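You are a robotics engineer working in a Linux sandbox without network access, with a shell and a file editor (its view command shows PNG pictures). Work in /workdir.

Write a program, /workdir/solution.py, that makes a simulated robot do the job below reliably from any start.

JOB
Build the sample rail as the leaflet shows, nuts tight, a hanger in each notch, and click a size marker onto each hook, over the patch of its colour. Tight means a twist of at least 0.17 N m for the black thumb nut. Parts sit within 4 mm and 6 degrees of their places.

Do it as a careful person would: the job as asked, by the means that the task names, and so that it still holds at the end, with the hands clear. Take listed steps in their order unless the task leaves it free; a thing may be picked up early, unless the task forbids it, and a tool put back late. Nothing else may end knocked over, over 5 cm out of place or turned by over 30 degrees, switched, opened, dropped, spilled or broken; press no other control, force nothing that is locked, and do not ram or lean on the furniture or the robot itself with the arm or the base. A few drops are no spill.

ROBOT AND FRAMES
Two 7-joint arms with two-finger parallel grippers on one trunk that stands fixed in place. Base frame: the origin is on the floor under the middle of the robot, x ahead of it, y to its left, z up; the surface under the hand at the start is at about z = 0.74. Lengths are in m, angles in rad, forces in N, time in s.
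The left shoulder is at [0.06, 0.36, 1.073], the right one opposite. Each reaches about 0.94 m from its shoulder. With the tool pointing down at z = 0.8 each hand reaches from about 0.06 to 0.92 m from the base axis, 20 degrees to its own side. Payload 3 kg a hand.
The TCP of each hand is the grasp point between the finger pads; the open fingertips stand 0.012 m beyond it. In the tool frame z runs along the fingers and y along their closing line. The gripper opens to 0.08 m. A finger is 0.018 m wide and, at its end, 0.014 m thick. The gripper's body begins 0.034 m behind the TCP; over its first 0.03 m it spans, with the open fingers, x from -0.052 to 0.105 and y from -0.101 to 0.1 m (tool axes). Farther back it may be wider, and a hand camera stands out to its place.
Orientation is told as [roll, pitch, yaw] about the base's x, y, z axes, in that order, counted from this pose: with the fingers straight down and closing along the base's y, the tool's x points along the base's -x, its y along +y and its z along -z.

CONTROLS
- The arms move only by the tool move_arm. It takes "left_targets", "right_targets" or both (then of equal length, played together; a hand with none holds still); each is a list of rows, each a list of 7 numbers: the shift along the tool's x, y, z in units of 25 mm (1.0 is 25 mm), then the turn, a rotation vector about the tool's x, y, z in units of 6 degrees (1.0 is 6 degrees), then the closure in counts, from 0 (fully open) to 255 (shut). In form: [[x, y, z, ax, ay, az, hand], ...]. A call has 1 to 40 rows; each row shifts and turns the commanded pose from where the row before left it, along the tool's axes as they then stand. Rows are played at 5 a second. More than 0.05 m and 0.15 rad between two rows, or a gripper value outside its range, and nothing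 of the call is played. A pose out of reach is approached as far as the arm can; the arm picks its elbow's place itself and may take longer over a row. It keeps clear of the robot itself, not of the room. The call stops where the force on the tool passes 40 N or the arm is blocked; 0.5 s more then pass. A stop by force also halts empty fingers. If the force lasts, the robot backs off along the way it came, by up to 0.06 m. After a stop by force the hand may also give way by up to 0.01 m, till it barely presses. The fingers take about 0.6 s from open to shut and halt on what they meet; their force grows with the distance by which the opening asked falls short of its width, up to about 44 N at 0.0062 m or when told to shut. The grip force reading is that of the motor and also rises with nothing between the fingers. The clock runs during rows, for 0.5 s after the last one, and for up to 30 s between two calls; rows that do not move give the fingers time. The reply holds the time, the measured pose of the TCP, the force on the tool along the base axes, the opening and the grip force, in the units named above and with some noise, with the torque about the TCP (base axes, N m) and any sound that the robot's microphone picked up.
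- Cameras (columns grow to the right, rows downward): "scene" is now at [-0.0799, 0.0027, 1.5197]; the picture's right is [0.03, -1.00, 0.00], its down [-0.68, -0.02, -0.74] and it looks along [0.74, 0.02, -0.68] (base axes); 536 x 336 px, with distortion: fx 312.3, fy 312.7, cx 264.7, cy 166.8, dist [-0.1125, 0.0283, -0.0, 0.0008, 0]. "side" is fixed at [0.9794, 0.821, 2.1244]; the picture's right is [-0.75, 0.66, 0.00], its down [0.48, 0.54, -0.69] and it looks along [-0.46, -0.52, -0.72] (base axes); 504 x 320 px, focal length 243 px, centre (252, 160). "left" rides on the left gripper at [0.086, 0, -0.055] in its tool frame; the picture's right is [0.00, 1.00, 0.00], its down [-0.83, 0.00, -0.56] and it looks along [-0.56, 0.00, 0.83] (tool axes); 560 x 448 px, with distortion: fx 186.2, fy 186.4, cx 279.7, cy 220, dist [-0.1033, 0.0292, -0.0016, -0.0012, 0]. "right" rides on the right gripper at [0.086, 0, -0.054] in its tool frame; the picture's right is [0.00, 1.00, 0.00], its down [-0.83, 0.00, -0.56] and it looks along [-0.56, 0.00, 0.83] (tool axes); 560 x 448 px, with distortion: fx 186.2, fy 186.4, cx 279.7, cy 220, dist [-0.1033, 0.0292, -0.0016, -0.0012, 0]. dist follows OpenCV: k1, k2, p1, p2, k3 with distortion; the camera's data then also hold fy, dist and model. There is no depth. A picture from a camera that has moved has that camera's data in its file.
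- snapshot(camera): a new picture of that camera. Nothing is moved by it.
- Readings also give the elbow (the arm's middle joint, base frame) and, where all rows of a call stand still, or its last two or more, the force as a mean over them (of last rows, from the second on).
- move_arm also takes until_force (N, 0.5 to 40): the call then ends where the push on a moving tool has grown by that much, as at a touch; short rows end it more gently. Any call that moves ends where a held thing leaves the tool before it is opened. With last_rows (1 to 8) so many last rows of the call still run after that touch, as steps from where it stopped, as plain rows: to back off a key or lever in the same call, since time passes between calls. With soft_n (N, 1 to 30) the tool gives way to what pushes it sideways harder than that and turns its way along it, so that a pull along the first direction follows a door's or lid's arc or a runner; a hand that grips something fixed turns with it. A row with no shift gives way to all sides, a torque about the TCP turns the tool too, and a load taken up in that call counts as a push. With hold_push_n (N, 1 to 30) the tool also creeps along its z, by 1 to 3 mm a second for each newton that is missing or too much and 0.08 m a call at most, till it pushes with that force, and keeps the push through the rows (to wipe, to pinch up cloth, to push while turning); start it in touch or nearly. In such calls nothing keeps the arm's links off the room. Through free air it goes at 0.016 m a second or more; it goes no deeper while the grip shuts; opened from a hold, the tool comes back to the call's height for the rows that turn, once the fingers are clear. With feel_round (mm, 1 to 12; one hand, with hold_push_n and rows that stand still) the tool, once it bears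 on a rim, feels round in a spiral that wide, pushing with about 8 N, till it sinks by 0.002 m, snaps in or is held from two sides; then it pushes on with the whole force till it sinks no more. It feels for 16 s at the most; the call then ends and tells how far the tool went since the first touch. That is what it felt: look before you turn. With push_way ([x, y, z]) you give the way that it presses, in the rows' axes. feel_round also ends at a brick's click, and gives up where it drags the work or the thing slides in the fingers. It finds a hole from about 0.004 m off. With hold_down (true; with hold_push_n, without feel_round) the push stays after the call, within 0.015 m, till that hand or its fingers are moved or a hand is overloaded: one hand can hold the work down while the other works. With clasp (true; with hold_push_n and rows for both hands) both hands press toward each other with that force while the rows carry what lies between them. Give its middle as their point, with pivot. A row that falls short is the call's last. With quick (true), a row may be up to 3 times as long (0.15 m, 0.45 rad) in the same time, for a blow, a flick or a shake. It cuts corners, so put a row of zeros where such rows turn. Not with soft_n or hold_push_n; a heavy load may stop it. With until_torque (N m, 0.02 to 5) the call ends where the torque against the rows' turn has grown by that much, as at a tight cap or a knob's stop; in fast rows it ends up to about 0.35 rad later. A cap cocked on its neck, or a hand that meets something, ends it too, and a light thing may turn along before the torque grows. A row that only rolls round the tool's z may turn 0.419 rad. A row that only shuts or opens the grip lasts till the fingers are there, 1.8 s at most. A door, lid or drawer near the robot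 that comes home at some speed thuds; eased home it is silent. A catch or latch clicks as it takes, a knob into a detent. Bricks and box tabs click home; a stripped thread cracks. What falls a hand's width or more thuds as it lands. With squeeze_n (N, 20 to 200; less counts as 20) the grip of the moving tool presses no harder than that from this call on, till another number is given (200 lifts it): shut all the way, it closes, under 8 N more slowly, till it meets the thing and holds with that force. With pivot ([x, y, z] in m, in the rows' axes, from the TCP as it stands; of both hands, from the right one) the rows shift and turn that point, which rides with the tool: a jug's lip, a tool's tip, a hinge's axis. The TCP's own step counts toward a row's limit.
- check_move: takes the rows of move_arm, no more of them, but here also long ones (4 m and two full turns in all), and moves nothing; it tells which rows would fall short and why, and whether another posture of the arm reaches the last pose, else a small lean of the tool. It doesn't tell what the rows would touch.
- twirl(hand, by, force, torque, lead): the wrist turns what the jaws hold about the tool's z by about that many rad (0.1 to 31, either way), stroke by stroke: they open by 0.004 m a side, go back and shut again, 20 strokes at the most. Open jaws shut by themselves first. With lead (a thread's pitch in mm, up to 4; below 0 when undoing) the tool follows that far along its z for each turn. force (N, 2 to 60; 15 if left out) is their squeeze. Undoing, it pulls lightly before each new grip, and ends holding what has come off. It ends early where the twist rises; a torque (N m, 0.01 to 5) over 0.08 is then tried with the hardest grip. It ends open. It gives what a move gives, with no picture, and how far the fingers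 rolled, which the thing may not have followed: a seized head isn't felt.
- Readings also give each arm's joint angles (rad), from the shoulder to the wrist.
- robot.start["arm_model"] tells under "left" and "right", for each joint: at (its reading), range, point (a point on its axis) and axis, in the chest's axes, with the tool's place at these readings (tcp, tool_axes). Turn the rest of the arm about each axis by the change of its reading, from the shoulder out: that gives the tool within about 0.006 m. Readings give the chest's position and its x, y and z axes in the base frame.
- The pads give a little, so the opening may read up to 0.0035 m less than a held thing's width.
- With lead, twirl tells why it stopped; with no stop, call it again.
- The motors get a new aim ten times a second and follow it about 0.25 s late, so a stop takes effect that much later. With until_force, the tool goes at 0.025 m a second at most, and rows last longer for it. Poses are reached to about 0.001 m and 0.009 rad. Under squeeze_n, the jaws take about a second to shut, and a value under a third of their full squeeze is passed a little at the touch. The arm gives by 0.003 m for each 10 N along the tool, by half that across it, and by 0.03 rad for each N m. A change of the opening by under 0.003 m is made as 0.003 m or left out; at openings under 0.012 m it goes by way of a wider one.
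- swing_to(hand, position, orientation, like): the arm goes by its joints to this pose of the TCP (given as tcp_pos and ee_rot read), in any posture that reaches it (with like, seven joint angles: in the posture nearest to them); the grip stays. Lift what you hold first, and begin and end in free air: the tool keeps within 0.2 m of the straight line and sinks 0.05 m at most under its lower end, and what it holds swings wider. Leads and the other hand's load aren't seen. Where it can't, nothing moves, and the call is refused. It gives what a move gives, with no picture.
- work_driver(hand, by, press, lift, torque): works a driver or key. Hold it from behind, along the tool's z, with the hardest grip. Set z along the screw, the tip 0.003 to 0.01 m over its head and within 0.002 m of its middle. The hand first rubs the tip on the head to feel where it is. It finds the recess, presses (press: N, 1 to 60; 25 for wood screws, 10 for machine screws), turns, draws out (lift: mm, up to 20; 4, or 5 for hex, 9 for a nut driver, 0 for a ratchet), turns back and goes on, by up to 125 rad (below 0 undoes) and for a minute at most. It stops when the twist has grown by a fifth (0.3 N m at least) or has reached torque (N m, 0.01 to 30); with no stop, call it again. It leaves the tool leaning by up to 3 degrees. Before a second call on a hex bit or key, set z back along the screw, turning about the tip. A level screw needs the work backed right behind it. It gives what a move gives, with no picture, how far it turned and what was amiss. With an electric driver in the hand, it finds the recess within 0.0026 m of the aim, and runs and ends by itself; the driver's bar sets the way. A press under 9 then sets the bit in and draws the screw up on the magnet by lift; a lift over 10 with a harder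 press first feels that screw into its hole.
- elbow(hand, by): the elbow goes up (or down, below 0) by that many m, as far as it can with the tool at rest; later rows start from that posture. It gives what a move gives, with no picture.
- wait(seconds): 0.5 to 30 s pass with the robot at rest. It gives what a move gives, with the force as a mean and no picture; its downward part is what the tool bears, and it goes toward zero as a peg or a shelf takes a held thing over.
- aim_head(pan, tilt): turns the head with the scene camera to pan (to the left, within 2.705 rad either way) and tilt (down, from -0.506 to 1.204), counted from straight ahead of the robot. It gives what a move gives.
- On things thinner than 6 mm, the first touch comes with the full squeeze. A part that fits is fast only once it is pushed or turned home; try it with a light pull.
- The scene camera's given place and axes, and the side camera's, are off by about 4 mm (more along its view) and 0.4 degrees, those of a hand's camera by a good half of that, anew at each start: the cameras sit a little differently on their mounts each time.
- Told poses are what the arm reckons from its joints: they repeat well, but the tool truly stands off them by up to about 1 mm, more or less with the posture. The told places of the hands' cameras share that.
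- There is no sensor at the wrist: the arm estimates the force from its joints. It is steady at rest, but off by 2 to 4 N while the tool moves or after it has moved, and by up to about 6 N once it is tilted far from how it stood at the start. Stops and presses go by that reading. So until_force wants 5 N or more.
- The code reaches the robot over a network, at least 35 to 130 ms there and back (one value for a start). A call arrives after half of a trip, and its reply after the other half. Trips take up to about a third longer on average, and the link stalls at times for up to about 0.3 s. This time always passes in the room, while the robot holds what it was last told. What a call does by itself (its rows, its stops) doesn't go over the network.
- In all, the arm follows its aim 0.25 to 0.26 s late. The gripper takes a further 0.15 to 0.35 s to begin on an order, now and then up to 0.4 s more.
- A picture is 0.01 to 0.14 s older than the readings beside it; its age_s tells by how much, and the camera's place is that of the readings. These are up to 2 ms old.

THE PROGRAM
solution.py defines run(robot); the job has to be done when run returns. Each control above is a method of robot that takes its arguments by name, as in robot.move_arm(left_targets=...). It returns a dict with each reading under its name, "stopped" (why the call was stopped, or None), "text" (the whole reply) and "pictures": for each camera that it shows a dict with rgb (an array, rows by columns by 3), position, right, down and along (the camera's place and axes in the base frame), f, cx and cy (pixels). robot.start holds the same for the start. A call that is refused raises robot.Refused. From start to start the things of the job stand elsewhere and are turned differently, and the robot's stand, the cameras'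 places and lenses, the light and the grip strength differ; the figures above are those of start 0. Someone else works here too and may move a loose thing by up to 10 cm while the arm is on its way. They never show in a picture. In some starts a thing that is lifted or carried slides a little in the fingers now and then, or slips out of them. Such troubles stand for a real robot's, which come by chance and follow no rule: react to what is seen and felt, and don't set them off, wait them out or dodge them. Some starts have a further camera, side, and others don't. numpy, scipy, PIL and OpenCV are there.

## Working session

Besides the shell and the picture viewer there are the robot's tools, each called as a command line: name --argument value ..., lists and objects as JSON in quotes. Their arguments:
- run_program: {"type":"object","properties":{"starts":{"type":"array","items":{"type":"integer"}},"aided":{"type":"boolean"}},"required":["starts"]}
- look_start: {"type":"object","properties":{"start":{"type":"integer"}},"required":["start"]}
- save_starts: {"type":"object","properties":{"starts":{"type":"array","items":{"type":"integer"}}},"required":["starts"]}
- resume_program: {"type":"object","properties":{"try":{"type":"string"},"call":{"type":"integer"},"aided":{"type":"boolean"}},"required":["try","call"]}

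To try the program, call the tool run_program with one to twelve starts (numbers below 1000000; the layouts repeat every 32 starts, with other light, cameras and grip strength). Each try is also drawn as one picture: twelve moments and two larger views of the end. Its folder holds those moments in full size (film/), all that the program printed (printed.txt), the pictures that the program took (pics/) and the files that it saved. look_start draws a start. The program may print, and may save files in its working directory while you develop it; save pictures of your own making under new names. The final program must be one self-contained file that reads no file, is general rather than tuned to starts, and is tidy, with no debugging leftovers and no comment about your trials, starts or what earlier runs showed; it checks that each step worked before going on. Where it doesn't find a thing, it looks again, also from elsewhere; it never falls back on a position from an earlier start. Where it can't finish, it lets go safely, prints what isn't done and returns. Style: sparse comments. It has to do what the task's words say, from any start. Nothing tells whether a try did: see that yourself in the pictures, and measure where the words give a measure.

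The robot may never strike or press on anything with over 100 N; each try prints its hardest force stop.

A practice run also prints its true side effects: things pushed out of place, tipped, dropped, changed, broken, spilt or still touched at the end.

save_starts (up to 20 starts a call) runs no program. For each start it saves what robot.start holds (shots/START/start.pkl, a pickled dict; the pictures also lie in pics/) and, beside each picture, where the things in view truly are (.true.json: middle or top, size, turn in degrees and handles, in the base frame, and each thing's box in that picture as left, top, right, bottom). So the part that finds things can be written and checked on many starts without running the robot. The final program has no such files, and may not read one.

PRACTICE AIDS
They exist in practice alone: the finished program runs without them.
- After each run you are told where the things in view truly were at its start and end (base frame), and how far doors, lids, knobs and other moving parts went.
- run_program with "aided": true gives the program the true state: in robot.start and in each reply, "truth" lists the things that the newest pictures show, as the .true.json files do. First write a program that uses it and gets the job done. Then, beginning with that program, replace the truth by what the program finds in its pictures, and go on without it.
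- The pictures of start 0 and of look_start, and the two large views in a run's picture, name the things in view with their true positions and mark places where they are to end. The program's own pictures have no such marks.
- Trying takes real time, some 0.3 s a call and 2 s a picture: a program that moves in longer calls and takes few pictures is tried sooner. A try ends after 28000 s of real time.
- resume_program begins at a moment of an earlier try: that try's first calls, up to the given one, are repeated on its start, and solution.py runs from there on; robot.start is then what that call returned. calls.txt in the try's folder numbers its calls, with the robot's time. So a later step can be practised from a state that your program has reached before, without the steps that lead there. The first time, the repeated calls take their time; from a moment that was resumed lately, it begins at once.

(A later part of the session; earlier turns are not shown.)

```bash
cd /workdir; cat src/70_job.py
```

```text
# ---------------------------------------------------------------- the job

SOCKETS = {1: -SOCKET_X, 2: SOCKET_X}
POST_SEAT, NUT_ENTRY, MARKER_SEAT, MARKER_ENTRY = 9 * MM, 6 * MM, 16 * MM, 7 * MM
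RAIL_HEIGHT = TABLE + POST_SEAT + POST_LENGTH
THREADED, TWIST = 24 * MM, 0.25
MARKER_FACES = [(Y, 16), (X, 28), (Z, 20)]
NUT_FACES = [(axis, 24) for axis in ring(1, 0, sides=24)[:12]] + [(Z, 12)]
TRIES = 12


def spun(pose, count, cost=0.0):
    return [(cost, pose @ turn(Z, k * 2 * np.pi / count)) for k in range(count)]


def tilts(low, high, ease, best=0):
    return [(tilt, abs(abs(tilt) - best) / ease) for tilt in range(low, high + 1, 10)]


def turns_left(pose):
    """How many quarter turns it takes to stand a small part upright."""
    return 1 if np.abs(pose[2, :3]).argmax() < 2 else 0 if pose[2, 2] > 0 else 2


def bar_grips(thing, points, faces, depth, leans, up=None):
    """Grips across a bar; `points` pairs places (mm) with their costs, `faces` axes with the widths along them."""
    return [Grip(thing, np.multiply(point, MM), sign * axis, width * MM, depth * MM, tilt, cost + extra, up)
            for axis, width in faces if up is not None or abs(thing.pose[2, :3] @ axis) < 0.6
            for sign in (-1, 1) for point, cost in points for tilt, extra in leans]


def wide_grips(part, depths=(6.5, 2.5), ease=45):
    """Grips on a marker or a nut with any lean that the table allows."""
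    faces = MARKER_FACES if part.shape is MARKER else [face for face in NUT_FACES if abs(part.pose[2, :3] @ face[0]) < 0.25]
    return [grip for depth in depths for grip in bar_grips(part, [((0, 0, 2), 3 - depth / 2.2)], faces, depth,
                                                           [(tilt, (tilt / ease) ** 2) for tilt in range(-30, 51, 10)])]


def marker_grips(marker):
    """Grips that leave a marker's slot free and can press it home."""
    grips = bar_grips(marker, [((0, 0, 0), 0)], MARKER_FACES[:2], 6.5, tilts(-40, 40, 20))
    return [grip for grip in grips if grip.hold(grip.pose)[2, 2] < -np.cos(22 * DEG)]


def hook_grips(hanger):
    return (bar_grips(hanger, [((0, 0, 0), 0)], [(Y, 7)], 2, tilts(-20, 20, 15), Z)
            + bar_grips(hanger, [((0, 0, -2), 3)], [(X, 28)], 8, tilts(-60, 60, 25), Z))


def frame_grips(hanger):
    """Grips on the bar and the shoulders of a fallen hanger."""
    members = [([(x, 0, -112.5) for x in (0, -40, 40, -70, 70)], Z, 7),
               *(([(side * 55, 0, -68.5), (side * 85, 0, -79)], unit((side * 0.34, 0, 0.94)), 10) for side in (-1, 1))]
    return [grip for points, across, width in members
            for grip in bar_grips(hanger, [(p, abs(p[0]) / 100) for p in points], [(across, width), (Y, 7)], 2.5, tilts(-40, 40, 20)[::2])]


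class Job(Worker):
    """The steps of the leaflet. `done` holds the part of each finished step."""

    def __init__(self, robot):
        super().__init__(robot)
        self.done = {}

    def to_do(self):
        notches = range(6)
        if ('rail',) in self.done:
            notches = sorted(notches, key=lambda k: self.notch(k)[1, 3])
        steps = [('foot',), *(('post', n) for n in SOCKETS), ('rail',), *((kind, n) for n in SOCKETS for kind in ('nut', 'tight nut')),
                 *(('hanger', k) for k in notches), *(('marker', k) for k in notches), ('review',)]
        return [step for step in steps if step not in self.done]

    def perform(self, step):
        work = {'foot': self.place_foot, 'post': self.set_post, 'rail': self.lay_rail, 'nut': self.set_nut,
                'tight nut': self.tighten, 'hanger': self.hang, 'marker': self.mark, 'review': self.review}[step[0]]
        self.done[step] = work(*step[1:])
        self.scene.expected = None

    def build(self):
        """Works through the steps. After any trouble it clears the hands and surveys the table anew."""
        troubles, lost_track = collections.Counter(), True
        while self.to_do():
            step = self.to_do()[0]
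            if step[0] == 'marker':
                step = min((s for s in self.to_do() if s[0] == 'marker'), key=lambda s: troubles[s] // 2)
            try:
                if lost_track:
                    self.recover()
                    self.survey()
                self.perform(step)
                self.failed, lost_track = [], False
            except Trouble as trouble:
                print(*step, '-', trouble)
                if not any(arm.held and arm.gap < 1 * MM for arm in self.body.arms):
                    self.failed.append(self.bound_for)
                troubles[step], lost_track = troubles[step] + 1, True
                if troubles[step] == TRIES:
                    return
                if isinstance(trouble, Missing) and trouble.thing.built:
                    self.done = {s: part for s, part in self.done.items() if part is not trouble.thing}
                for thing in self.scene.things:
                    thing.built &= thing in self.done.values()

    def fetch(self, name, seat):
        """The handiest loose part of that name, with the nearer arm."""
        def cost(thing):
            failures = sum(np.linalg.norm(f[:2, 3] - thing.centre[:2]) < 0.03 for f in self.failed)
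            return np.linalg.norm(thing.centre - seat[:3, 3]) + 0.3 * (thing.stands + failures)

        if not self.scene.loose(name):
            raise Trouble(f'no {name} is to be seen')
        thing = min(self.scene.loose(name), key=cost)
        return thing, self.body.nearer_arm(thing.centre)

    def accept(self, arm, thing, seat, within=4 * MM):
        """Counts a part as built if it is seen in its seat, at a glance or from two sides."""
        thing.built, place = True, apply(seat, thing.shape.middle)
        for sides in ((), (35, -35)):
            thing.pose = seat
            views = [self.look_at(arm, seat[:3, 3] if thing.shape is HANGER else place, turned) for turned in sides] or [arm.look()]
            if self.scene.refine(thing, views, 2) > 0.33 and (np.abs(thing.centre - place) < within).all():
                return thing
        raise Missing(thing)

    def found_seated(self, name, shape, seat):
        """A part that was lost may sit in its seat already."""
        self.scene.expected = Thing(name, shape, seat)
        near = [t for t in self.scene.loose(name) if np.linalg.norm(t.centre - self.scene.expected.centre) < 10 * MM]
        if near or self.scene.lacks(name):
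            thing = Thing(name, shape, seat)
            self.scene.things = [t for t in self.scene.things if t not in near] + [thing]
            try:
                return self.accept(self.body.nearer_arm(thing.centre), thing, seat)
            except Missing:
                self.scene.things = self.scene.things[:-1] + near
        return None

    def deliver(self, arm, goal, seat, entry):
        thing = arm.held
        self.travel(arm, shift(z=entry + 20 * MM) @ goal @ inv(arm.hold))
        self.check_hold(arm)
        self.insert(arm, goal, entry)
        self.release(arm, 60 * MM)
        return self.accept(arm, thing, seat)

    def place_foot(self):
        foot = self.scene.the('foot')
        floorplan = Floorplan(self.scene, self.body.arms)
        for _ in range(40):
            moves, _ = floorplan.plan(foot.pose)
            if not moves:
                return foot
            self.walk(foot, *moves[0])
        raise Trouble('the foot does not come into place')

    def walk(self, foot, end, drive, angle):
        """Lifts one end of the foot a little by its socket and moves it."""
        socket, others = np.array([end * SOCKET_X, 0, SOCKET_TOP]), self.scene.others(foot)
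        grips = [grip for axis, cost in ((X, not drive), (Y, 2 * bool(drive)))
                 for grip in bar_grips(foot, [(socket / MM, cost)], [(axis, 27)], 23, [(t, abs(t) / 30) for t in (0, -15, 15, -28, 28)])]
        for share in (1, 0.6, 0.3):
            way, options = foot_way(foot.pose, end, share * drive, share * angle), []
            for arm, grip in itertools.product(self.body.arms, grips):
                tools = [pose @ inv(foot.pose) @ grip.pose for pose in (*way[::4], way[-1])]
                if np.abs(np.diff([arm.lean_and_spin(tool)[1] for tool in tools])).max() < 1:
                    cost = grip.cost + self.awkwardness(arm, tools).max()
                    if cost < np.inf:
                        options.append((cost + self.tightness(tools, 0.045, others), arm, grip))
            cost, arm, grip = min(options, key=lambda option: option[0], default=(np.inf, None, None))
            if cost < np.inf:
                break
        else:
            raise Trouble('no grip on the foot will do')
        grip.opening = 0.045
        self.grasp(arm, grip)
        way, hand = foot_way(foot.pose, end, share * drive, share * angle), inv(foot.pose) @ arm.aim
        half, lifted = (shift(-end * HEEL) @ turn(Y, -end * tilt * DEG) @ shift(end * HEEL) @ hand for tilt in (1.4, 2.8))
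        stopped = arm.play([way[0] @ half, way[0] @ lifted, *(pose @ lifted for pose in way)])
        arm.move(arm.aim @ inv(lifted) @ hand, step=4 * MM)
        arm.hold = inv(arm.pose) @ flat(*(arm.pose @ arm.hold)[:2, 3], TABLE, heading((arm.pose @ arm.hold)[:3, 0]))
        self.release(arm)
        view = self.look_at(arm, apply(foot.pose, socket / 3), 0, 0.12)
        foot.pose, score = best_fit(FOOT, [foot.pose, *way[:-1]], [view], (5, 5, 0), (0, 0, 1.5), others)
        if stopped or score < 0.3:
            raise Trouble('the foot did not follow')

    def set_post(self, number):
        foot = self.scene.the('foot')
        if seated := self.found_seated('post', POST, foot.pose @ shift(SOCKETS[number], 0, POST_SEAT)):
            return seated
        socket = apply(foot.pose, (SOCKETS[number], 0, SOCKET_TOP))
        self.inspect(self.body.nearer_arm(socket), foot, socket)
        seat = foot.pose @ shift(SOCKETS[number], 0, POST_SEAT)
        post, arm = self.fetch('post', seat)
        views = self.inspect(arm, post, apply(post.pose, Z * 0.11), 0.08)
        grips = bar_grips(post, [(Z * 146, 0), (Z * 120, 1), (Z * 95, 2)], [(X, 18), (Y, 18)], 8, tilts(-30, 30, 15, 10))
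        return self.deliver(*self.pick(post, grips, lambda grip: spun(seat, 4), views), seat, SOCKET_TOP - POST_SEAT)

    def stud(self, number):
        """The tip of a post's stud, measured anew."""
        post, tip = self.done['post', number], Z * (POST_LENGTH + STUD_LENGTH)
        self.inspect(self.body.nearer_arm(post.centre), post, apply(post.pose, tip), 45 * MM)
        return apply(post.pose, tip)

    def lay_rail(self):
        first, second = map(self.stud, SOCKETS)
        seat = flat(*(first + second)[:2] / 2, RAIL_HEIGHT, heading(second - first))
        if seated := self.found_seated('rail', RAIL, seat):
            return seated
        rail, arm = self.fetch('rail', seat)
        views = self.inspect(arm, rail, back=0.1)
        leans = tilts(-30, 30, 20)
        grips = bar_grips(rail, [((x, 0, 7), abs(x) / 30) for x in (0, -20, 20, -40, 40)], [(Y, 8.4)], 4, leans, Z)
        sideways = bar_grips(rail, [((x, 0, 9), abs(x) / 60) for x in (0, -40, 40, -80, 80)], [(Z, 18), (Y, 8.4)], 4, leans)
        arm, goal = self.pick(rail, grips + sideways * int(abs(rail.pose[2, 1]) > 0.7), lambda grip: spun(seat, 2), views, aids=sideways)
        return self.deliver(arm, goal, seat, STUD_LENGTH)

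    def set_nut(self, number):
        def goals(grip):
            return spun(seat, 12)

        seat = flat(*self.stud(number)[:2], RAIL_HEIGHT + STUD_LENGTH + NUT_HEIGHT / 2 - NUT_ENTRY, 0)
        if seated := self.found_seated('nut', NUT, shift(z=-NUT_ENTRY / 2) @ seat):
            return seated
        nut, grips, views = self.prepare('nut', seat, lambda nut: wide_grips(nut, (6.5, 3.5, 1), 25), goals)
        return self.deliver(*self.pick(nut, grips, goals, views), seat, NUT_ENTRY)

    def straddle(self, arm, place, yaw, opening):
        """Lowers the open fingers around a small part."""
        tool = tool_pose(place + Z * 9 * MM, yaw)
        arm.open(opening)
        self.travel(arm, shift(z=30 * MM) @ tool)
        self.move(arm, tool, step=5 * MM, until_force=TOUCH)
        arm.settle(tool)

    def tighten(self, number):
        nut, seat = self.done['nut', number], RAIL_HEIGHT + EYE_HEIGHT + NUT_HEIGHT / 2
        arm = self.body.nearer_arm(nut.centre)
        self.inspect(arm, nut, back=45 * MM)
        place = np.r_[nut.centre[:2], np.clip(nut.centre[2], seat, seat + NUT_ENTRY)]
        self.straddle(arm, place, heading(place - arm.chain.shoulder), 38 * MM)
        for _ in range(6):
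            stopped = self.body.call('twirl', hand=arm.side, by=31, force=15, torque=TWIST, lead=1.0)['stopped']
            arm.aim = arm.pose
            if stopped:
                break
        self.move(arm, shift(z=HOVER) @ arm.aim, step=20 * MM)
        if 'rose to the torque' not in str(stopped):
            raise Trouble(f'the nut is not tight: {stopped}')
        return self.accept(arm, nut, flat(*arm.aim[:2, 3], seat, 0), (5 * MM, 5 * MM, 2.5 * MM))

    def notch(self, number):
        """A hanger's pose in a notch, as nearly over its patch as the play allows. Its hook opens away from the patch."""
        rail = self.done['rail',].pose
        patch = apply(inv(rail) @ self.scene.the('foot').pose, PATCHES[number])
        along = np.clip(patch[0], NOTCHES[number] - 1 * MM, NOTCHES[number] + 1 * MM)
        return flat(*apply(rail, X * along)[:2], RAIL_HEIGHT + NOTCH_FLOOR, heading(rail[:3, 1]))

    def hang(self, number):
        """Threads a hanger under the rail at a free notch that the arm reaches, and slides it along to its own."""
        rail = self.done['rail',]
        rail_views = self.inspect(self.body.nearer_arm(rail.centre), rail, back=0.08)
        seat = self.notch(number)
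        if seated := self.found_seated('hanger', HANGER, seat):
            return seated
        hanger, arm = self.fetch('hanger', seat)
        views = () if hanger.stands else self.inspect(arm, hanger, back=0.1)
        before, others = seat @ shift(-35 * MM, 0, THREADED), self.scene.others(hanger)

        def threading(entry):
            return [entry, entry @ turn(Y, -30 * DEG) @ shift(50 * MM), before]

        def entries(grip):
            tool_at = inv(grip.hold(grip.pose))
            for k in range(6):
                if not any(('hanger', j) in self.done for j in range(min(k, number), max(k, number) + 1)):
                    entry = self.notch(k) @ shift(-85 * MM, 0, THREADED) @ turn(Y, 30 * DEG)
                    yield 0.1 * abs(k - number) + self.tightness([threading(entry)[1] @ tool_at], grip.width, others), entry

        arm, entry = self.pick(hanger, hook_grips(hanger), entries, views, [shift(z=8 * MM) @ seat, before], frame_grips(hanger))
        self.travel(arm, entry @ inv(arm.hold), 0)
        way_in = threading(entry)
        try:
            self.move(arm, *(pose @ inv(arm.hold) for pose in way_in), step=25 * MM, rest=2)
            self.scene.refine(rail, [*rail_views, self.check_hold(arm)])
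            self.hook_on(arm, self.notch(number))
        except Trouble:
            if arm.gap > 1 * MM:
                arm.move(*(pose @ inv(arm.hold) for pose in (seat @ shift(-6 * MM, 0, THREADED), *way_in[::-1])), step=15 * MM)
            raise
        self.release(arm)
        return self.accept(arm, hanger, seat, 6 * MM)

    def hook_on(self, arm, seat):
        self.bring(arm, seat @ shift(-25 * MM, 0, THREADED))
        way = [seat @ shift(x * MM, 0, z) @ inv(arm.hold) for x, z in ((-6, THREADED), (0, 15 * MM), (0, 8 * MM))]
        if arm.move(*way, step=4 * MM, until_force=8):
            if distance(arm.pose, way[-1]) > 7 * MM or arm.gap < 1 * MM:
                raise Trouble('the hanger does not go into its notch')
            arm.move(shift(z=1 * MM) @ arm.pose)

    def free_spots(self, arm, part):
        """Places on the table or the board where a leaning hand can set a small part down and take it again."""
        room, others, spots = Shape([drum(30, 2, 30)], step=6), self.scene.others(part), []
        low, high = self.scene.the('board').centre[1] - 0.1, self.scene.the('rack').centre[1]
        for place in Grid((self.scene.front + 0.06, low), (0.85, high), 0.025).at(TABLE).reshape(-1, 3):
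            levels = self.scene.support(place + box((-22, 22), (-22, 22), (0,)) * MM)
            place[2] += levels.max()
            if 0.45 < arm.range_to(place) < 0.76 and not np.ptp(levels) and clearance([(room, frame(place))], others) > 1 * MM:
                spots.append(place)
        tools = [tool_pose(place + Z * 15 * MM, heading(place - arm.chain.shoulder), pitch * DEG) for place in spots for pitch in (-30, 0, 40)]
        costs = self.awkwardness(arm, tools) + [self.tightness([tool], 0.04, others) for tool in tools] if tools else []
        tall = np.concatenate([apply(t.pose, t.shape.points[::9]) for t in self.scene.things if t.shape in (POST, HANGER, RAIL)])
        costs = np.minimum(costs, 4).reshape(-1, 3) @ (2, 2, 1) + [
            2 * np.linalg.norm(place - part.centre) - 25 * min(np.linalg.norm((tall - place)[:, :2], axis=1).min(), 0.18) for place in spots]
        return [spots[k] for k in np.argsort(costs)[:15:3]]

    @staticmethod
    def turnings(grip, spots, most_left):
        """Poses to let a part go in, so that at most so many quarter turns are left to stand it up, with their costs."""
        hold, attitudes = grip.hold(grip.pose), []
        for tilt in range(-30, 51, 5):
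            tool = tool_pose((0, 0, 0), 0, tilt * DEG)
            topple = np.arccos(np.abs((tool @ hold @ turn(Z, heading(grip.axis)))[2, :3]).max().clip(0, 1)) / DEG
            on_edge = grip.thing.shape is NUT and turns_left(tool @ hold)
            if topple < (13 if on_edge else 26) and turns_left(tool @ hold) <= most_left:
                lowest = bounds([(grip.thing.shape, tool @ hold), *gripper(tool, grip.opening)[:2]])[:, 0, 2]
                fall = (lowest[0] - lowest.min()) / (3 * MM)
                attitudes.append(((topple / 15) ** 2 + (tilt / 50) ** 2 + fall ** 2, shift(z=1 * MM - lowest.min()) @ tool @ hold))
        yaw = heading(grip.pose[:3, 1]) - 90 * DEG
        return [(cost + 0.1 * rank + 0.3 * spin ** 2, flat(*spot, yaw + spin) @ attitude)
                for cost, attitude in sorted(attitudes, key=lambda a: a[0])[:2]
                for rank, spot in enumerate(spots) for spin in np.arange(-180, 180, 30) * DEG]

    def turn_up(self, arm, part, views):
        """Gives a small part a quarter turn toward upright, or else moves it to where the next step can be done."""
        def upward(grip):
            return self.turnings(grip, spots, left - 1)

        spots, left = self.free_spots(arm, part), turns_left(part.pose)
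        if left and any(self.choose(hand, wide_grips(part), upward)[1] for hand in self.body.arms):
            return self.set_down(*self.pick(part, wide_grips(part), upward, views))
        places = []
        for spot, yaw in itertools.product(spots, range(0, 360, 45)):
            place = flat(*spot[:2], 0, yaw * DEG) @ resting(part.shape, frame(axes=part.toppled[:3, :3]), spot[2] - TABLE)
            with imagined(part, pose=place):
                cost = self.choose(arm, wide_grips(part), upward)[0] if left else 0
            if cost < np.inf:
                places.append((cost, place))
            if yaw == 315 and len(places) > 3:
                break
        return self.set_down(*self.pick(part, wide_grips(part), lambda grip: places, views))

    def prepare(self, name, seat, grips_on, goals):
        """Turns or moves a small part till it can be taken to its seat. Returns it with its grips and its views."""
        for _ in range(6):
            part, arm = self.fetch(name, seat)
            views = self.inspect(arm, part)
            if any(self.choose(hand, grips_on(part), goals)[1] for hand in self.body.arms):
                return part, grips_on(part), views
            self.turn_up(arm, part, views)
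        raise Trouble(f'the {name} does not come to stand upright')

    def mark(self, number):
        hanger, colour = self.done['hanger', number], self.scene.patches[number]

        def seat():
            return flat(*apply(hanger.pose, Z * MARKER_SEAT), heading(hanger.pose[:3, 0]))

        def goals(grip):
            return spun(seat(), 2, grip.width / 0.012)

        if seated := self.found_seated(colour, MARKER, seat()):
            self.tap(self.body.nearer_arm(seated.centre), seated)
            return seated
        marker, grips, views = self.prepare(colour, seat(), marker_grips, goals)
        hook_views = self.inspect(self.body.nearer_arm(marker.centre), hanger, hanger.pose[:3, 3], 45 * MM)
        arm, goal = self.pick(marker, grips, goals, views)
        self.travel(arm, shift(z=35 * MM) @ goal @ inv(arm.hold))
        flip = inv(seat()) @ goal
        self.scene.refine(hanger, [*hook_views, self.check_hold(arm)])
        self.body.heard = ''
        goal = self.insert(arm, seat() @ flip, MARKER_ENTRY)
        self.press(arm, goal @ inv(arm.hold), 19)
        self.release(arm, 30 * MM)
        arm.open()
        self.accept(arm, marker, seat())
        if 'snap' not in self.body.heard:
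            self.tap(arm, marker)
        if 'snap' not in self.body.heard:
            raise Missing(marker)
        return marker

    def tap(self, arm, marker):
        """Presses a marker home with the shut fingertips."""
        top = marker.centre + Z * (MARKER.half[2] + 12 * MM)
        tools = [tool_pose(top, heading(marker.pose[:3, 0]) + yaw * DEG, pitch * DEG) for yaw in range(0, 360, 90) for pitch in (0, -10, 10)]
        tool = tools[np.argmin(self.awkwardness(arm, tools) + [0, 1, 1] * 4)]
        arm.open(0)
        self.travel(arm, shift(z=20 * MM) @ tool)
        self.body.heard = ''
        self.press(arm, tool, 31)
        self.move(arm, self.lifted(arm, arm.aim), step=20 * MM)
        arm.open()

    def press(self, arm, tool, force):
        """Presses down at about this tool pose till a snap is heard or the force is reached, then eases off."""
        if 'snap' not in self.body.heard:
            arm.move(shift(z=-1 * MM) @ tool, step=2.5 * MM, until_force=8)
        for _ in range(14):
            missing = force - arm.reading('ft_force')[2]
            if 'snap' in self.body.heard or missing < 1:
                break
            if arm.move(shift(z=-np.clip(missing / 2.5, 1, 2.5) * MM) @ arm.aim, rest=1):
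                break
        arm.move(arm.pose, step=5 * MM)

    def nudge(self, arm, place, yaw, opening, gap):
        """Centres and squares a part between the fingers, which do not squeeze it."""
        yaw = min(yaw, yaw + np.pi, key=lambda yaw: self.awkwardness(arm, [tool_pose(place, yaw)])[0])
        self.straddle(arm, place, yaw, opening)
        arm.open(gap)
        arm.open(opening)
        self.move(arm, self.lifted(arm, arm.aim), step=20 * MM)

    def straighten(self, number):
        """Centres a nut over its socket. Returns whether it was off."""
        foot, nut = self.scene.the('foot'), self.done['nut', number]
        arm = self.body.nearer_arm(nut.centre)
        self.scene.refine(foot, self.inspect(arm, nut, back=45 * MM))
        along, across, height = apply(inv(foot.pose), nut.centre)
        if abs(across) < 1.3 * MM:
            return False
        self.nudge(arm, apply(foot.pose, (along, -np.sign(across) * MM, height)), heading(foot.pose[:3, 0]), 38 * MM, 26 * MM)
        return True

    def square_up(self, arm, number):
        """Looks whether a hanger and its marker sit as they should, and squares them in the notch if need be."""
        seat = self.notch(number)
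        for allowance in (1, 1.4, 1.8, 2):
            self.look_at(arm, seat[:3, 3], 0)
            off = inv(seat) @ self.accept(arm, self.done['hanger', number], seat, 7 * MM).pose
            self.accept(arm, self.done['marker', number], seat @ shift(z=MARKER_SEAT), 7 * MM)
            if abs(off[1, 3]) < allowance * 1.7 * MM and abs(heading(off[:3, 0])) < allowance * 2.5 * DEG:
                return
            self.nudge(arm, apply(seat, Z * MARKER_SEAT), heading(seat[:3, 0]), 27 * MM, 16 * MM)
        raise Trouble('a hanger does not sit square')

    def review(self):
        """Sets the posts upright and checks all hangers and markers."""
        for _ in range(3):
            if not sum(map(self.straighten, SOCKETS)):
                break
        rail = self.done['rail',]
        first, second = (self.done['nut', number].centre for number in SOCKETS)
        rail.pose = flat(*(first + second)[:2] / 2, RAIL_HEIGHT, heading(second - first))
        arm = self.body.nearer_arm(rail.centre)
        self.inspect(arm, rail, back=0.08)
        for number in range(6):
            self.square_up(arm, number)


def run(robot):
    job = Job(robot)
    job.build()
    for _ in range(3):
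        try:
            job.recover()
            break
        except Trouble as trouble:
            print('Clearing the hands -', trouble)
    if job.to_do():
        print('Not done:', ', '.join(' '.join(map(str, step)) for step in job.to_do()))
```

```bash
cd /workdir; cat src/40_scene.py
```

```text
# ---------------------------------------------------------------- the scene

LYING = {POST: [turn(Y, angle * DEG) for angle in (90, -90)], RAIL: [turn(X, angle * DEG) for angle in (0, 90, 180, 270)]}
FIT_NEEDED = 0.42
PARTS = dict(post=2, rail=1, nut=2, hanger=6, **dict.fromkeys(COLOURS, 1))


class Thing:
    def __init__(self, name, shape, pose, built=False):
        self.name, self.shape, self.pose, self.built = name, shape, pose, built
        self.certainty, self.home = 1.0, pose

    @property
    def centre(self):
        return apply(self.pose, self.shape.middle)

    @property
    def stands(self):
        return self.pose[2, 2] > 0.95 and self.centre[2] < TABLE + 0.08

    @property
    def toppled(self):
        """Its pose when turned about its middle to rest on the nearest side."""
        pose = self.pose @ turn(Z, heading(self.pose[2]) * (self.shape is NUT))
        up = max([*pose[:3, :3].T, *-pose[:3, :3].T], key=lambda axis: axis[2])
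        return turned_about(self.centre, aligning(up, Z), self.pose)

    def away(self, points):
        """How far points lie outside the rectangle that the thing covers."""
        return (np.abs(apply(inv(self.pose), points) - self.shape.middle) - self.shape.half)[..., :2].max(-1)


def bounds(pieces):
    corners = [apply(pose, shape.corners) for shape, pose in pieces]
    return np.reshape([(c.min(0), c.max(0)) for c in corners], (-1, 2, 3))


def clearance(pieces, others, enough=25 * MM):
    """How far these (shape, pose) pieces keep from the others and from the table."""
    own, theirs = bounds(pieces), bounds(others)
    least = min(enough, own[:, 0, 2].min() - TABLE)
    apart = np.maximum(own[:, None, 0] - theirs[:, 1], theirs[:, 0] - own[:, None, 1]).max(2)
    for i, j in np.argwhere(apart < least):
        (shape, pose), (other, place) = pieces[i], others[j]
        between = inv(place) @ pose
        least = min(other.least_gap(apply(between, shape.points), least),
                    shape.least_gap(apply(inv(between), other.points), least))
    return least


class Scene:
    """What is known to be on the table. `expected` is the part that is being built, as it is to sit."""

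    def __init__(self):
        self.things, self.front, self.patches, self.expected = [], None, None, None
        self.grid = Grid((0.45, -0.72), (1.1, 0.72), 3 * MM)

    def loose(self, name):
        return [t for t in self.things if t.name == name and not t.built]

    def lacks(self, name):
        return PARTS[name] - sum(t.name == name for t in self.things)

    def the(self, name):
        for thing in self.things:
            if thing.name == name:
                return thing
        raise Trouble(f'the {name} is not to be seen')

    @property
    def surface(self):
        """The cells between the table's front edge and the things at its back."""
        cells = self.grid.at(TABLE)
        behind = (cells[..., 0] > self.the('leaflet').pose[0, 3] - 20 * MM) & (cells[..., 1] > self.the('leaflet').pose[1, 3] - 0.22)
        return (cells[..., 0] > self.front + 8 * MM) & ~behind

    @property
    def slots(self):
        return [self.the('rack').pose @ shift(0, k * HANGER_PITCH, BOARD_TOP + HANGER_DROP) for k in np.arange(6) - 2.5]

    def others(self, *skip):
        return [(t.shape, t.pose) for t in self.things if t not in skip]

    def support(self, points):
        """The height above the table of what lies under each point."""
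        return np.max([level * (self.the(name).away(points) < 0)
                       for name, level in (('board', BOARD_TOP), ('rack', BOARD_TOP), ('foot', PLATE_TOP))], axis=0)

    def laid(self, shape, pose):
        """A level bar's pose once it has come to rest on what lies under it."""
        centre, along, points = apply(pose, shape.solids[0].mean(0)), pose[:3, shape.half.argmax()], apply(pose, shape.points[::2])
        levels, slopes = np.arange(2, 41, 2) * MM, np.linspace(-0.4, 0.4, 161)
        columns = points[:, None] * (1, 1, 0) + Z * (TABLE + levels[:, None] - 1 * MM)
        filled = [t.shape.gap(apply(inv(t.pose), columns)) < 0 for t in map(self.the, ('board', 'rack', 'pegs', 'foot'))]
        ground = TABLE + (levels * np.any(filled, axis=0)).max(1)
        lifts = (ground - points[:, 2] - np.outer(slopes, (points - centre) @ along)).max(1)
        best = np.argmin(lifts + 3 * MM * np.abs(slopes))
        return shift(z=lifts[best]) @ turned_about(centre, rot(np.cross(along, Z) * slopes[best]), pose)

    def note(self, name, shape, pose, score, needed=FIT_NEEDED):
        """Adds a thing if its fit is good and its place is not taken."""
        if score <= needed or clearance([(shape, shift(z=6 * MM) @ pose)], self.others()) < -4.5 * MM \
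                or any(t.shape is shape and distance(t.pose, pose) < 10 * MM for t in self.things):
            return False
        self.things.append(Thing(name, shape, pose))
        return True

    def update(self, views, overview):
        """Finds all things anew but those that are built, which stay with the foot."""
        known = {t.name: t.pose for t in self.things}
        lay = {name: self.loose(name) for name in PARTS}
        built, self.things = [t for t in self.things if t.built], []
        self.find_fixtures(views, overview, known)
        moved = self.the('foot').pose @ inv(known.get('foot', np.eye(4)))
        for thing in built:
            thing.pose = moved @ thing.pose
        self.things += built
        if self.expected:
            self.find_at_seat(self.expected, moved @ self.expected.pose, views)
        self.find_hangers(views)
        for name, shape in (('post', POST), ('rail', RAIL)):
            for _ in range(self.lacks(name)):
                self.find_bar(name, shape, views, lay[name])
        for colour in filter(self.lacks, COLOURS):
            self.find_marker(colour, views, lay[colour])
        if self.lacks('nut'):
            self.find_nuts(views, lay['nut'])

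    def find_at_seat(self, part, seat, views):
        """The part that was being built may be in its seat, or the rail stuck on the tip of a stud."""
        starts = [seat] + [seat @ shift(z=STUD_LENGTH / 2) @ turn(Y, tilt * DEG) for tilt in (-5, 5) if part.shape is RAIL]
        pose, score = best_fit(part.shape, starts, views, 2, 1, self.others())
        if score > 0.5:
            self.things.append(Thing(part.name, part.shape, pose))

    def find_fixtures(self, views, overview, known):
        on_table, grid = shift(z=TABLE), self.grid

        def find(name, shape, starts, shifts=(4, 4, 0), turns=(0, 0, 1.5), seen=views):
            pose, score = best_fit(shape, starts + ([known[name]] if name in known else []), seen, shifts, turns)
            if name in known:
                moved = np.abs(apply(pose, shape.corners) - apply(known[name], shape.corners)).max()
                if score < 0.3 or not 5 * MM < moved < 0.2:
                    pose, score = known[name], 1.0
            self.note(name, shape, pose, score, 0.3)

        find('foot', FOOT, search_edges(FOOT, on_table, views, grid, range(0, 360, 2), 3))
        foot = self.the('foot').pose
        behind = Grid((foot[0, 3] + 0.06, -0.5), (1.3, 0.5), grid.cell)
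        find('leaflet', LEAFLET, search_edges(LEAFLET, on_table @ turn(Y, 29 * DEG), [overview, *views], behind,
                                              range(-20, 21, 2), 6, level=TABLE), (4, 25, 0), (0, 1, 1.5), [overview, *views])
        self.things.append(Thing('clutter', CLUTTER, frame(self.the('leaflet').pose[:3, 3])))
        find('board', BOARD, search_edges(BOARD, on_table, views, grid, range(-44, 45, 2), 3, self.others()))
        wood = grid.merge(views, TABLE + BOARD_TOP, tint_field('wood'))
        wood *= self.the('board').away(grid.at(TABLE)) > 10 * MM
        find('rack', RACK, [on_table @ pose for pose in search_patch(ndimage.grey_closing(wood, 10), grid, RACK.half[:2],
                                                                   20 * MM, range(-44, 45, 2), 3)], (5, 5, 0), (0, 0, 2))
        self.things.append(Thing('pegs', PEGS, self.the('rack').pose))
        if self.front is None:
            self.find_front(views)
        if self.patches is None:
            places = apply(foot, PATCHES)
            votes = [[sum(v.read(v.mask(c), v.pixels(p[None, None]))[0, 0] for v in views) for c in COLOURS] for p in places]
            self.patches = [COLOURS[k] for k in linear_sum_assignment(votes, maximize=True)[1]]

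    def find_front(self, views):
        """The table's front edge. It lies before whatever stands on the table."""
        self.front = min(apply(t.pose, t.shape.corners)[:, 0].min() for t in self.things if t.name != 'foot')
        grid = Grid((self.front - 0.2, -0.72), (self.front - 6 * MM, 0.72), self.grid.cell)
        edge, score = best_fit(EDGE, search_edges(EDGE, shift(z=TABLE), views, grid, [0], 3), views, (3, 0, 0), (0, 0, 0.5))
        if score > FIT_NEEDED:
            self.front = apply(edge, EDGE.points)[:, 0].max()

    def find_hangers(self, views):
        found = sorted((fit_hanger(slot, views) for slot in self.slots), key=score_of, reverse=True)[:self.lacks('hanger')]
        for pose, score in found:
            if score < 0.45:
                pose, score = max((pose, score), self.fallen_hanger(views), key=score_of)
            if score > 0.33:
                self.things.append(Thing('hanger', HANGER, pose))

    def fallen_hanger(self, views):
        known = [(t.shape, t.pose) for t in self.things if t.shape in (HANGER, RAIL, POST, LEAFLET)]
        images = [(view.white_bars() - 0.4) * ~view.covered(known) for view in views]
        grid = Grid((self.front - 0.08, -0.6), (self.the('leaflet').pose[0, 3], 0.72), 4 * MM)
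        starts = [pose @ turn(Z, flip) for pose in search_space(HANGER_CORE, views, images, grid, 3) for flip in (0, np.pi)]
        pose, score = best_fit(HANGER, starts, views, 3, 2, self.others())
        return pose, score * (score > FIT_NEEDED)

    def fit_bar(self, shape, pose, views, others):
        """A post or the rail near a pose, whichever way it lies there."""
        middle = shape.solids[0].mean(0)
        place = flat(*apply(pose, middle), heading(pose[:3, shape.half.argmax()]))
        found = [match_bar(shape, self.laid(shape, place @ attitude @ frame(-middle)), views, others) for attitude in LYING[shape]]
        leaning = [match_bar(shape, start, views, others, 4, 3) for start in (pose, max(found, key=score_of)[0])]
        return max(found + [(pose, score - 0.06) for pose, score in leaning], key=score_of)

    def find_bar(self, name, shape, views, last_seen):
        def guesses():
            yield from (thing.pose for thing in last_seen)
            for level, zone, count in ((RIB_TOP, board < 5 * MM, 3), (0, inner & (np.minimum(board, foot) > 10 * MM), 3),
                                       (BOARD_TOP, inner, 10), (0, inner, 10)):
                for attitude in LYING[shape][:2]:
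                    yield from search_edges(shape, resting(shape, attitude, level), views, self.grid, range(0, 180, 2), count,
                                            self.others(), within=zone)

        board, foot, rack = (self.the(fixture).away(self.grid.at(TABLE)) for fixture in ('board', 'foot', 'rack'))
        inner, found, tried = ndimage.binary_erosion(self.surface, iterations=5) & (rack > 0), [], []
        for guess in guesses():
            centre = apply(guess, shape.middle)
            if all(np.linalg.norm(centre - other) > 6 * MM for other in tried):
                tried.append(centre)
                found.append(self.fit_bar(shape, guess, views, self.others()))
                if self.note(name, shape, *found[-1], 0.54):
                    return
        any(self.note(name, shape, *f) for f in sorted(found, key=score_of, reverse=True))

    def blots(self, views, measure, count, within=1):
        """The places on the table or on what lies flat on it where a measure is high over a small spot."""
        field = self.grid.merge(views, TABLE + self.support(self.grid.at(TABLE)) + 9 * MM, measure, self.others())
        field -= ndimage.grey_opening(field, 15)
        places = [spot[:3, 3] for spot in search_patch(field * self.surface * within, self.grid, (9 * MM, 9 * MM), 15 * MM, [0], count)]
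        return [place + Z * (TABLE + self.support(place) + 8 * MM) for place in places]

    def find_marker(self, colour, views, last_seen):
        patch = apply(self.the('foot').pose, PATCHES[self.patches.index(colour)])
        places = self.blots(views, tint_field(colour), 3, np.linalg.norm(self.grid.xy - patch[:2], axis=2) > 0.02)
        for place in [thing.centre for thing in last_seen] + places + [patch + 8 * MM * Z]:
            if self.note(colour, MARKER, *fit_marker(colour, place, nearest(views, place, self.others()))[:2], 0.25):
                return

    def find_nuts(self, views, last_seen):
        """Nuts show as dark blots, but on and next to the dark foot only by their rims."""
        places = [thing.centre for thing in last_seen] + self.blots(views, dark_field, 6)
        foot = self.the('foot').away(self.grid.at(TABLE))
        for level, zone in ((PLATE_TOP, foot < 0), (0, (foot > 0) & (foot < 0.05))):
            places += [pose[:3, 3] for pose in search_edges(NUT, resting(NUT, np.eye(4), level), views, self.grid, [0], 6,
                                                           self.others(), TABLE + level + 10 * MM, zone)]
        found = [fit_nut(place, nearest(views, place, self.others()), self.others()) for place in places]
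        for pose, score in sorted(found, key=score_of, reverse=True):
            if self.lacks('nut'):
                self.note('nut', NUT, pose, score)

    def refit(self, thing, views):
        """Measures a thing anew near its known pose. Returns how well it matches."""
        others = self.others(thing)
        if thing.name in COLOURS and not thing.built:
            pose, score, thing.certainty = fit_marker(thing.name, thing.centre, views, others)
        elif thing.name == 'nut' and not thing.built:
            pose, score = fit_nut(thing.centre, views, others)
        elif thing.shape in LYING and not thing.built:
            pose, score = self.fit_bar(thing.shape, thing.pose, views, others)
        elif thing.name == 'hanger' and not (thing.built or thing.stands):
            pose, score = best_fit(HANGER, [thing.pose, thing.pose @ turn(Z, np.pi)], views, 3, 2, others)
        else:
            return self.refine(thing, views, 2)
        if score > 0.3:
            thing.pose = pose
            return self.refine(thing, views)
        return score

    def refine(self, thing, views, slack=1.0):
        """Corrects a thing's pose within the freedom that its seat leaves it. Returns how well it matches."""
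        start, axes, shifts, turns = thing.pose, None, (1.5, 1.5, 1), (1, 1, 1)
        if thing.name == 'foot':
            shifts, turns = (2, 2, 0), (0, 0, 1)
        elif thing.name == 'hanger' and thing.built:
            axes, shifts, turns = start, (1, 1, 0), (0.4, 0.4, 3)
        elif thing.name == 'hanger' and thing.stands:
            axes, shifts, turns = start @ shift(z=-HANGER_DROP), (1.5, 0.7, 0.2), (2.5, 0, 0.5)
        elif thing.name == 'post' and thing.built:
            axes, shifts, turns = start, (0.7, 0.7, 0.5), (0.5, 0.5, 1.5)
        elif thing.name == 'rail' and thing.built:
            axes, shifts, turns = start, (1, 1, 0.5), (0, 0, 0.3)
        elif thing.shape in (NUT, MARKER):
            turns = (3, 3, 3 * (thing.shape is MARKER))
        level = None if thing.built or thing.shape is HANGER else self.levelled(thing)
        if level is not None:
            start, shifts, turns = level, (*shifts[:2], 0), (0, 0, turns[2])
        pose, score = fit(thing.shape, start, views, np.multiply(shifts, slack), np.multiply(turns, slack), axes,
                          self.others(thing), 60, 0)
        if score > 0.3:
            thing.pose = shift(z=max(TABLE - bounds([(thing.shape, pose)])[0, 0, 2], 0)) @ pose
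        return score

    def upright_place(self, thing):
        """Where a thing that lay wrongly can be put down the right way up."""
        if thing.shape is HANGER:
            return max(self.slots, key=lambda slot: clearance([(HANGER, shift(z=0.03) @ slot)], self.others(thing), 0.04))
        level = bounds([(thing.shape, thing.home)])[0, 0, 2] - TABLE
        return flat(*apply(thing.home, thing.shape.middle)[:2], 0, heading(thing.home[:3, 0])) @ resting(thing.shape, np.eye(4), level)

    def levelled(self, thing):
        """The pose in which a thing lies flat on its support, if it nearly does."""
        pose, radius = thing.toppled, thing.shape.radius
        under = bounds([(thing.shape, pose)])[0, 0, 2] - TABLE
        level = self.support(thing.centre) * (thing.name != 'foot')
        if thing.shape in (POST, RAIL) and level and under > (level + RIB_TOP) / 2:
            level = RIB_TOP
        if np.linalg.norm(rotvec(inv(pose) @ thing.pose)) * radius < 2.2 * MM + 0.02 * radius and -6 * MM < under - level < 3 * MM:
            return shift(z=level - under) @ pose
        return None
```

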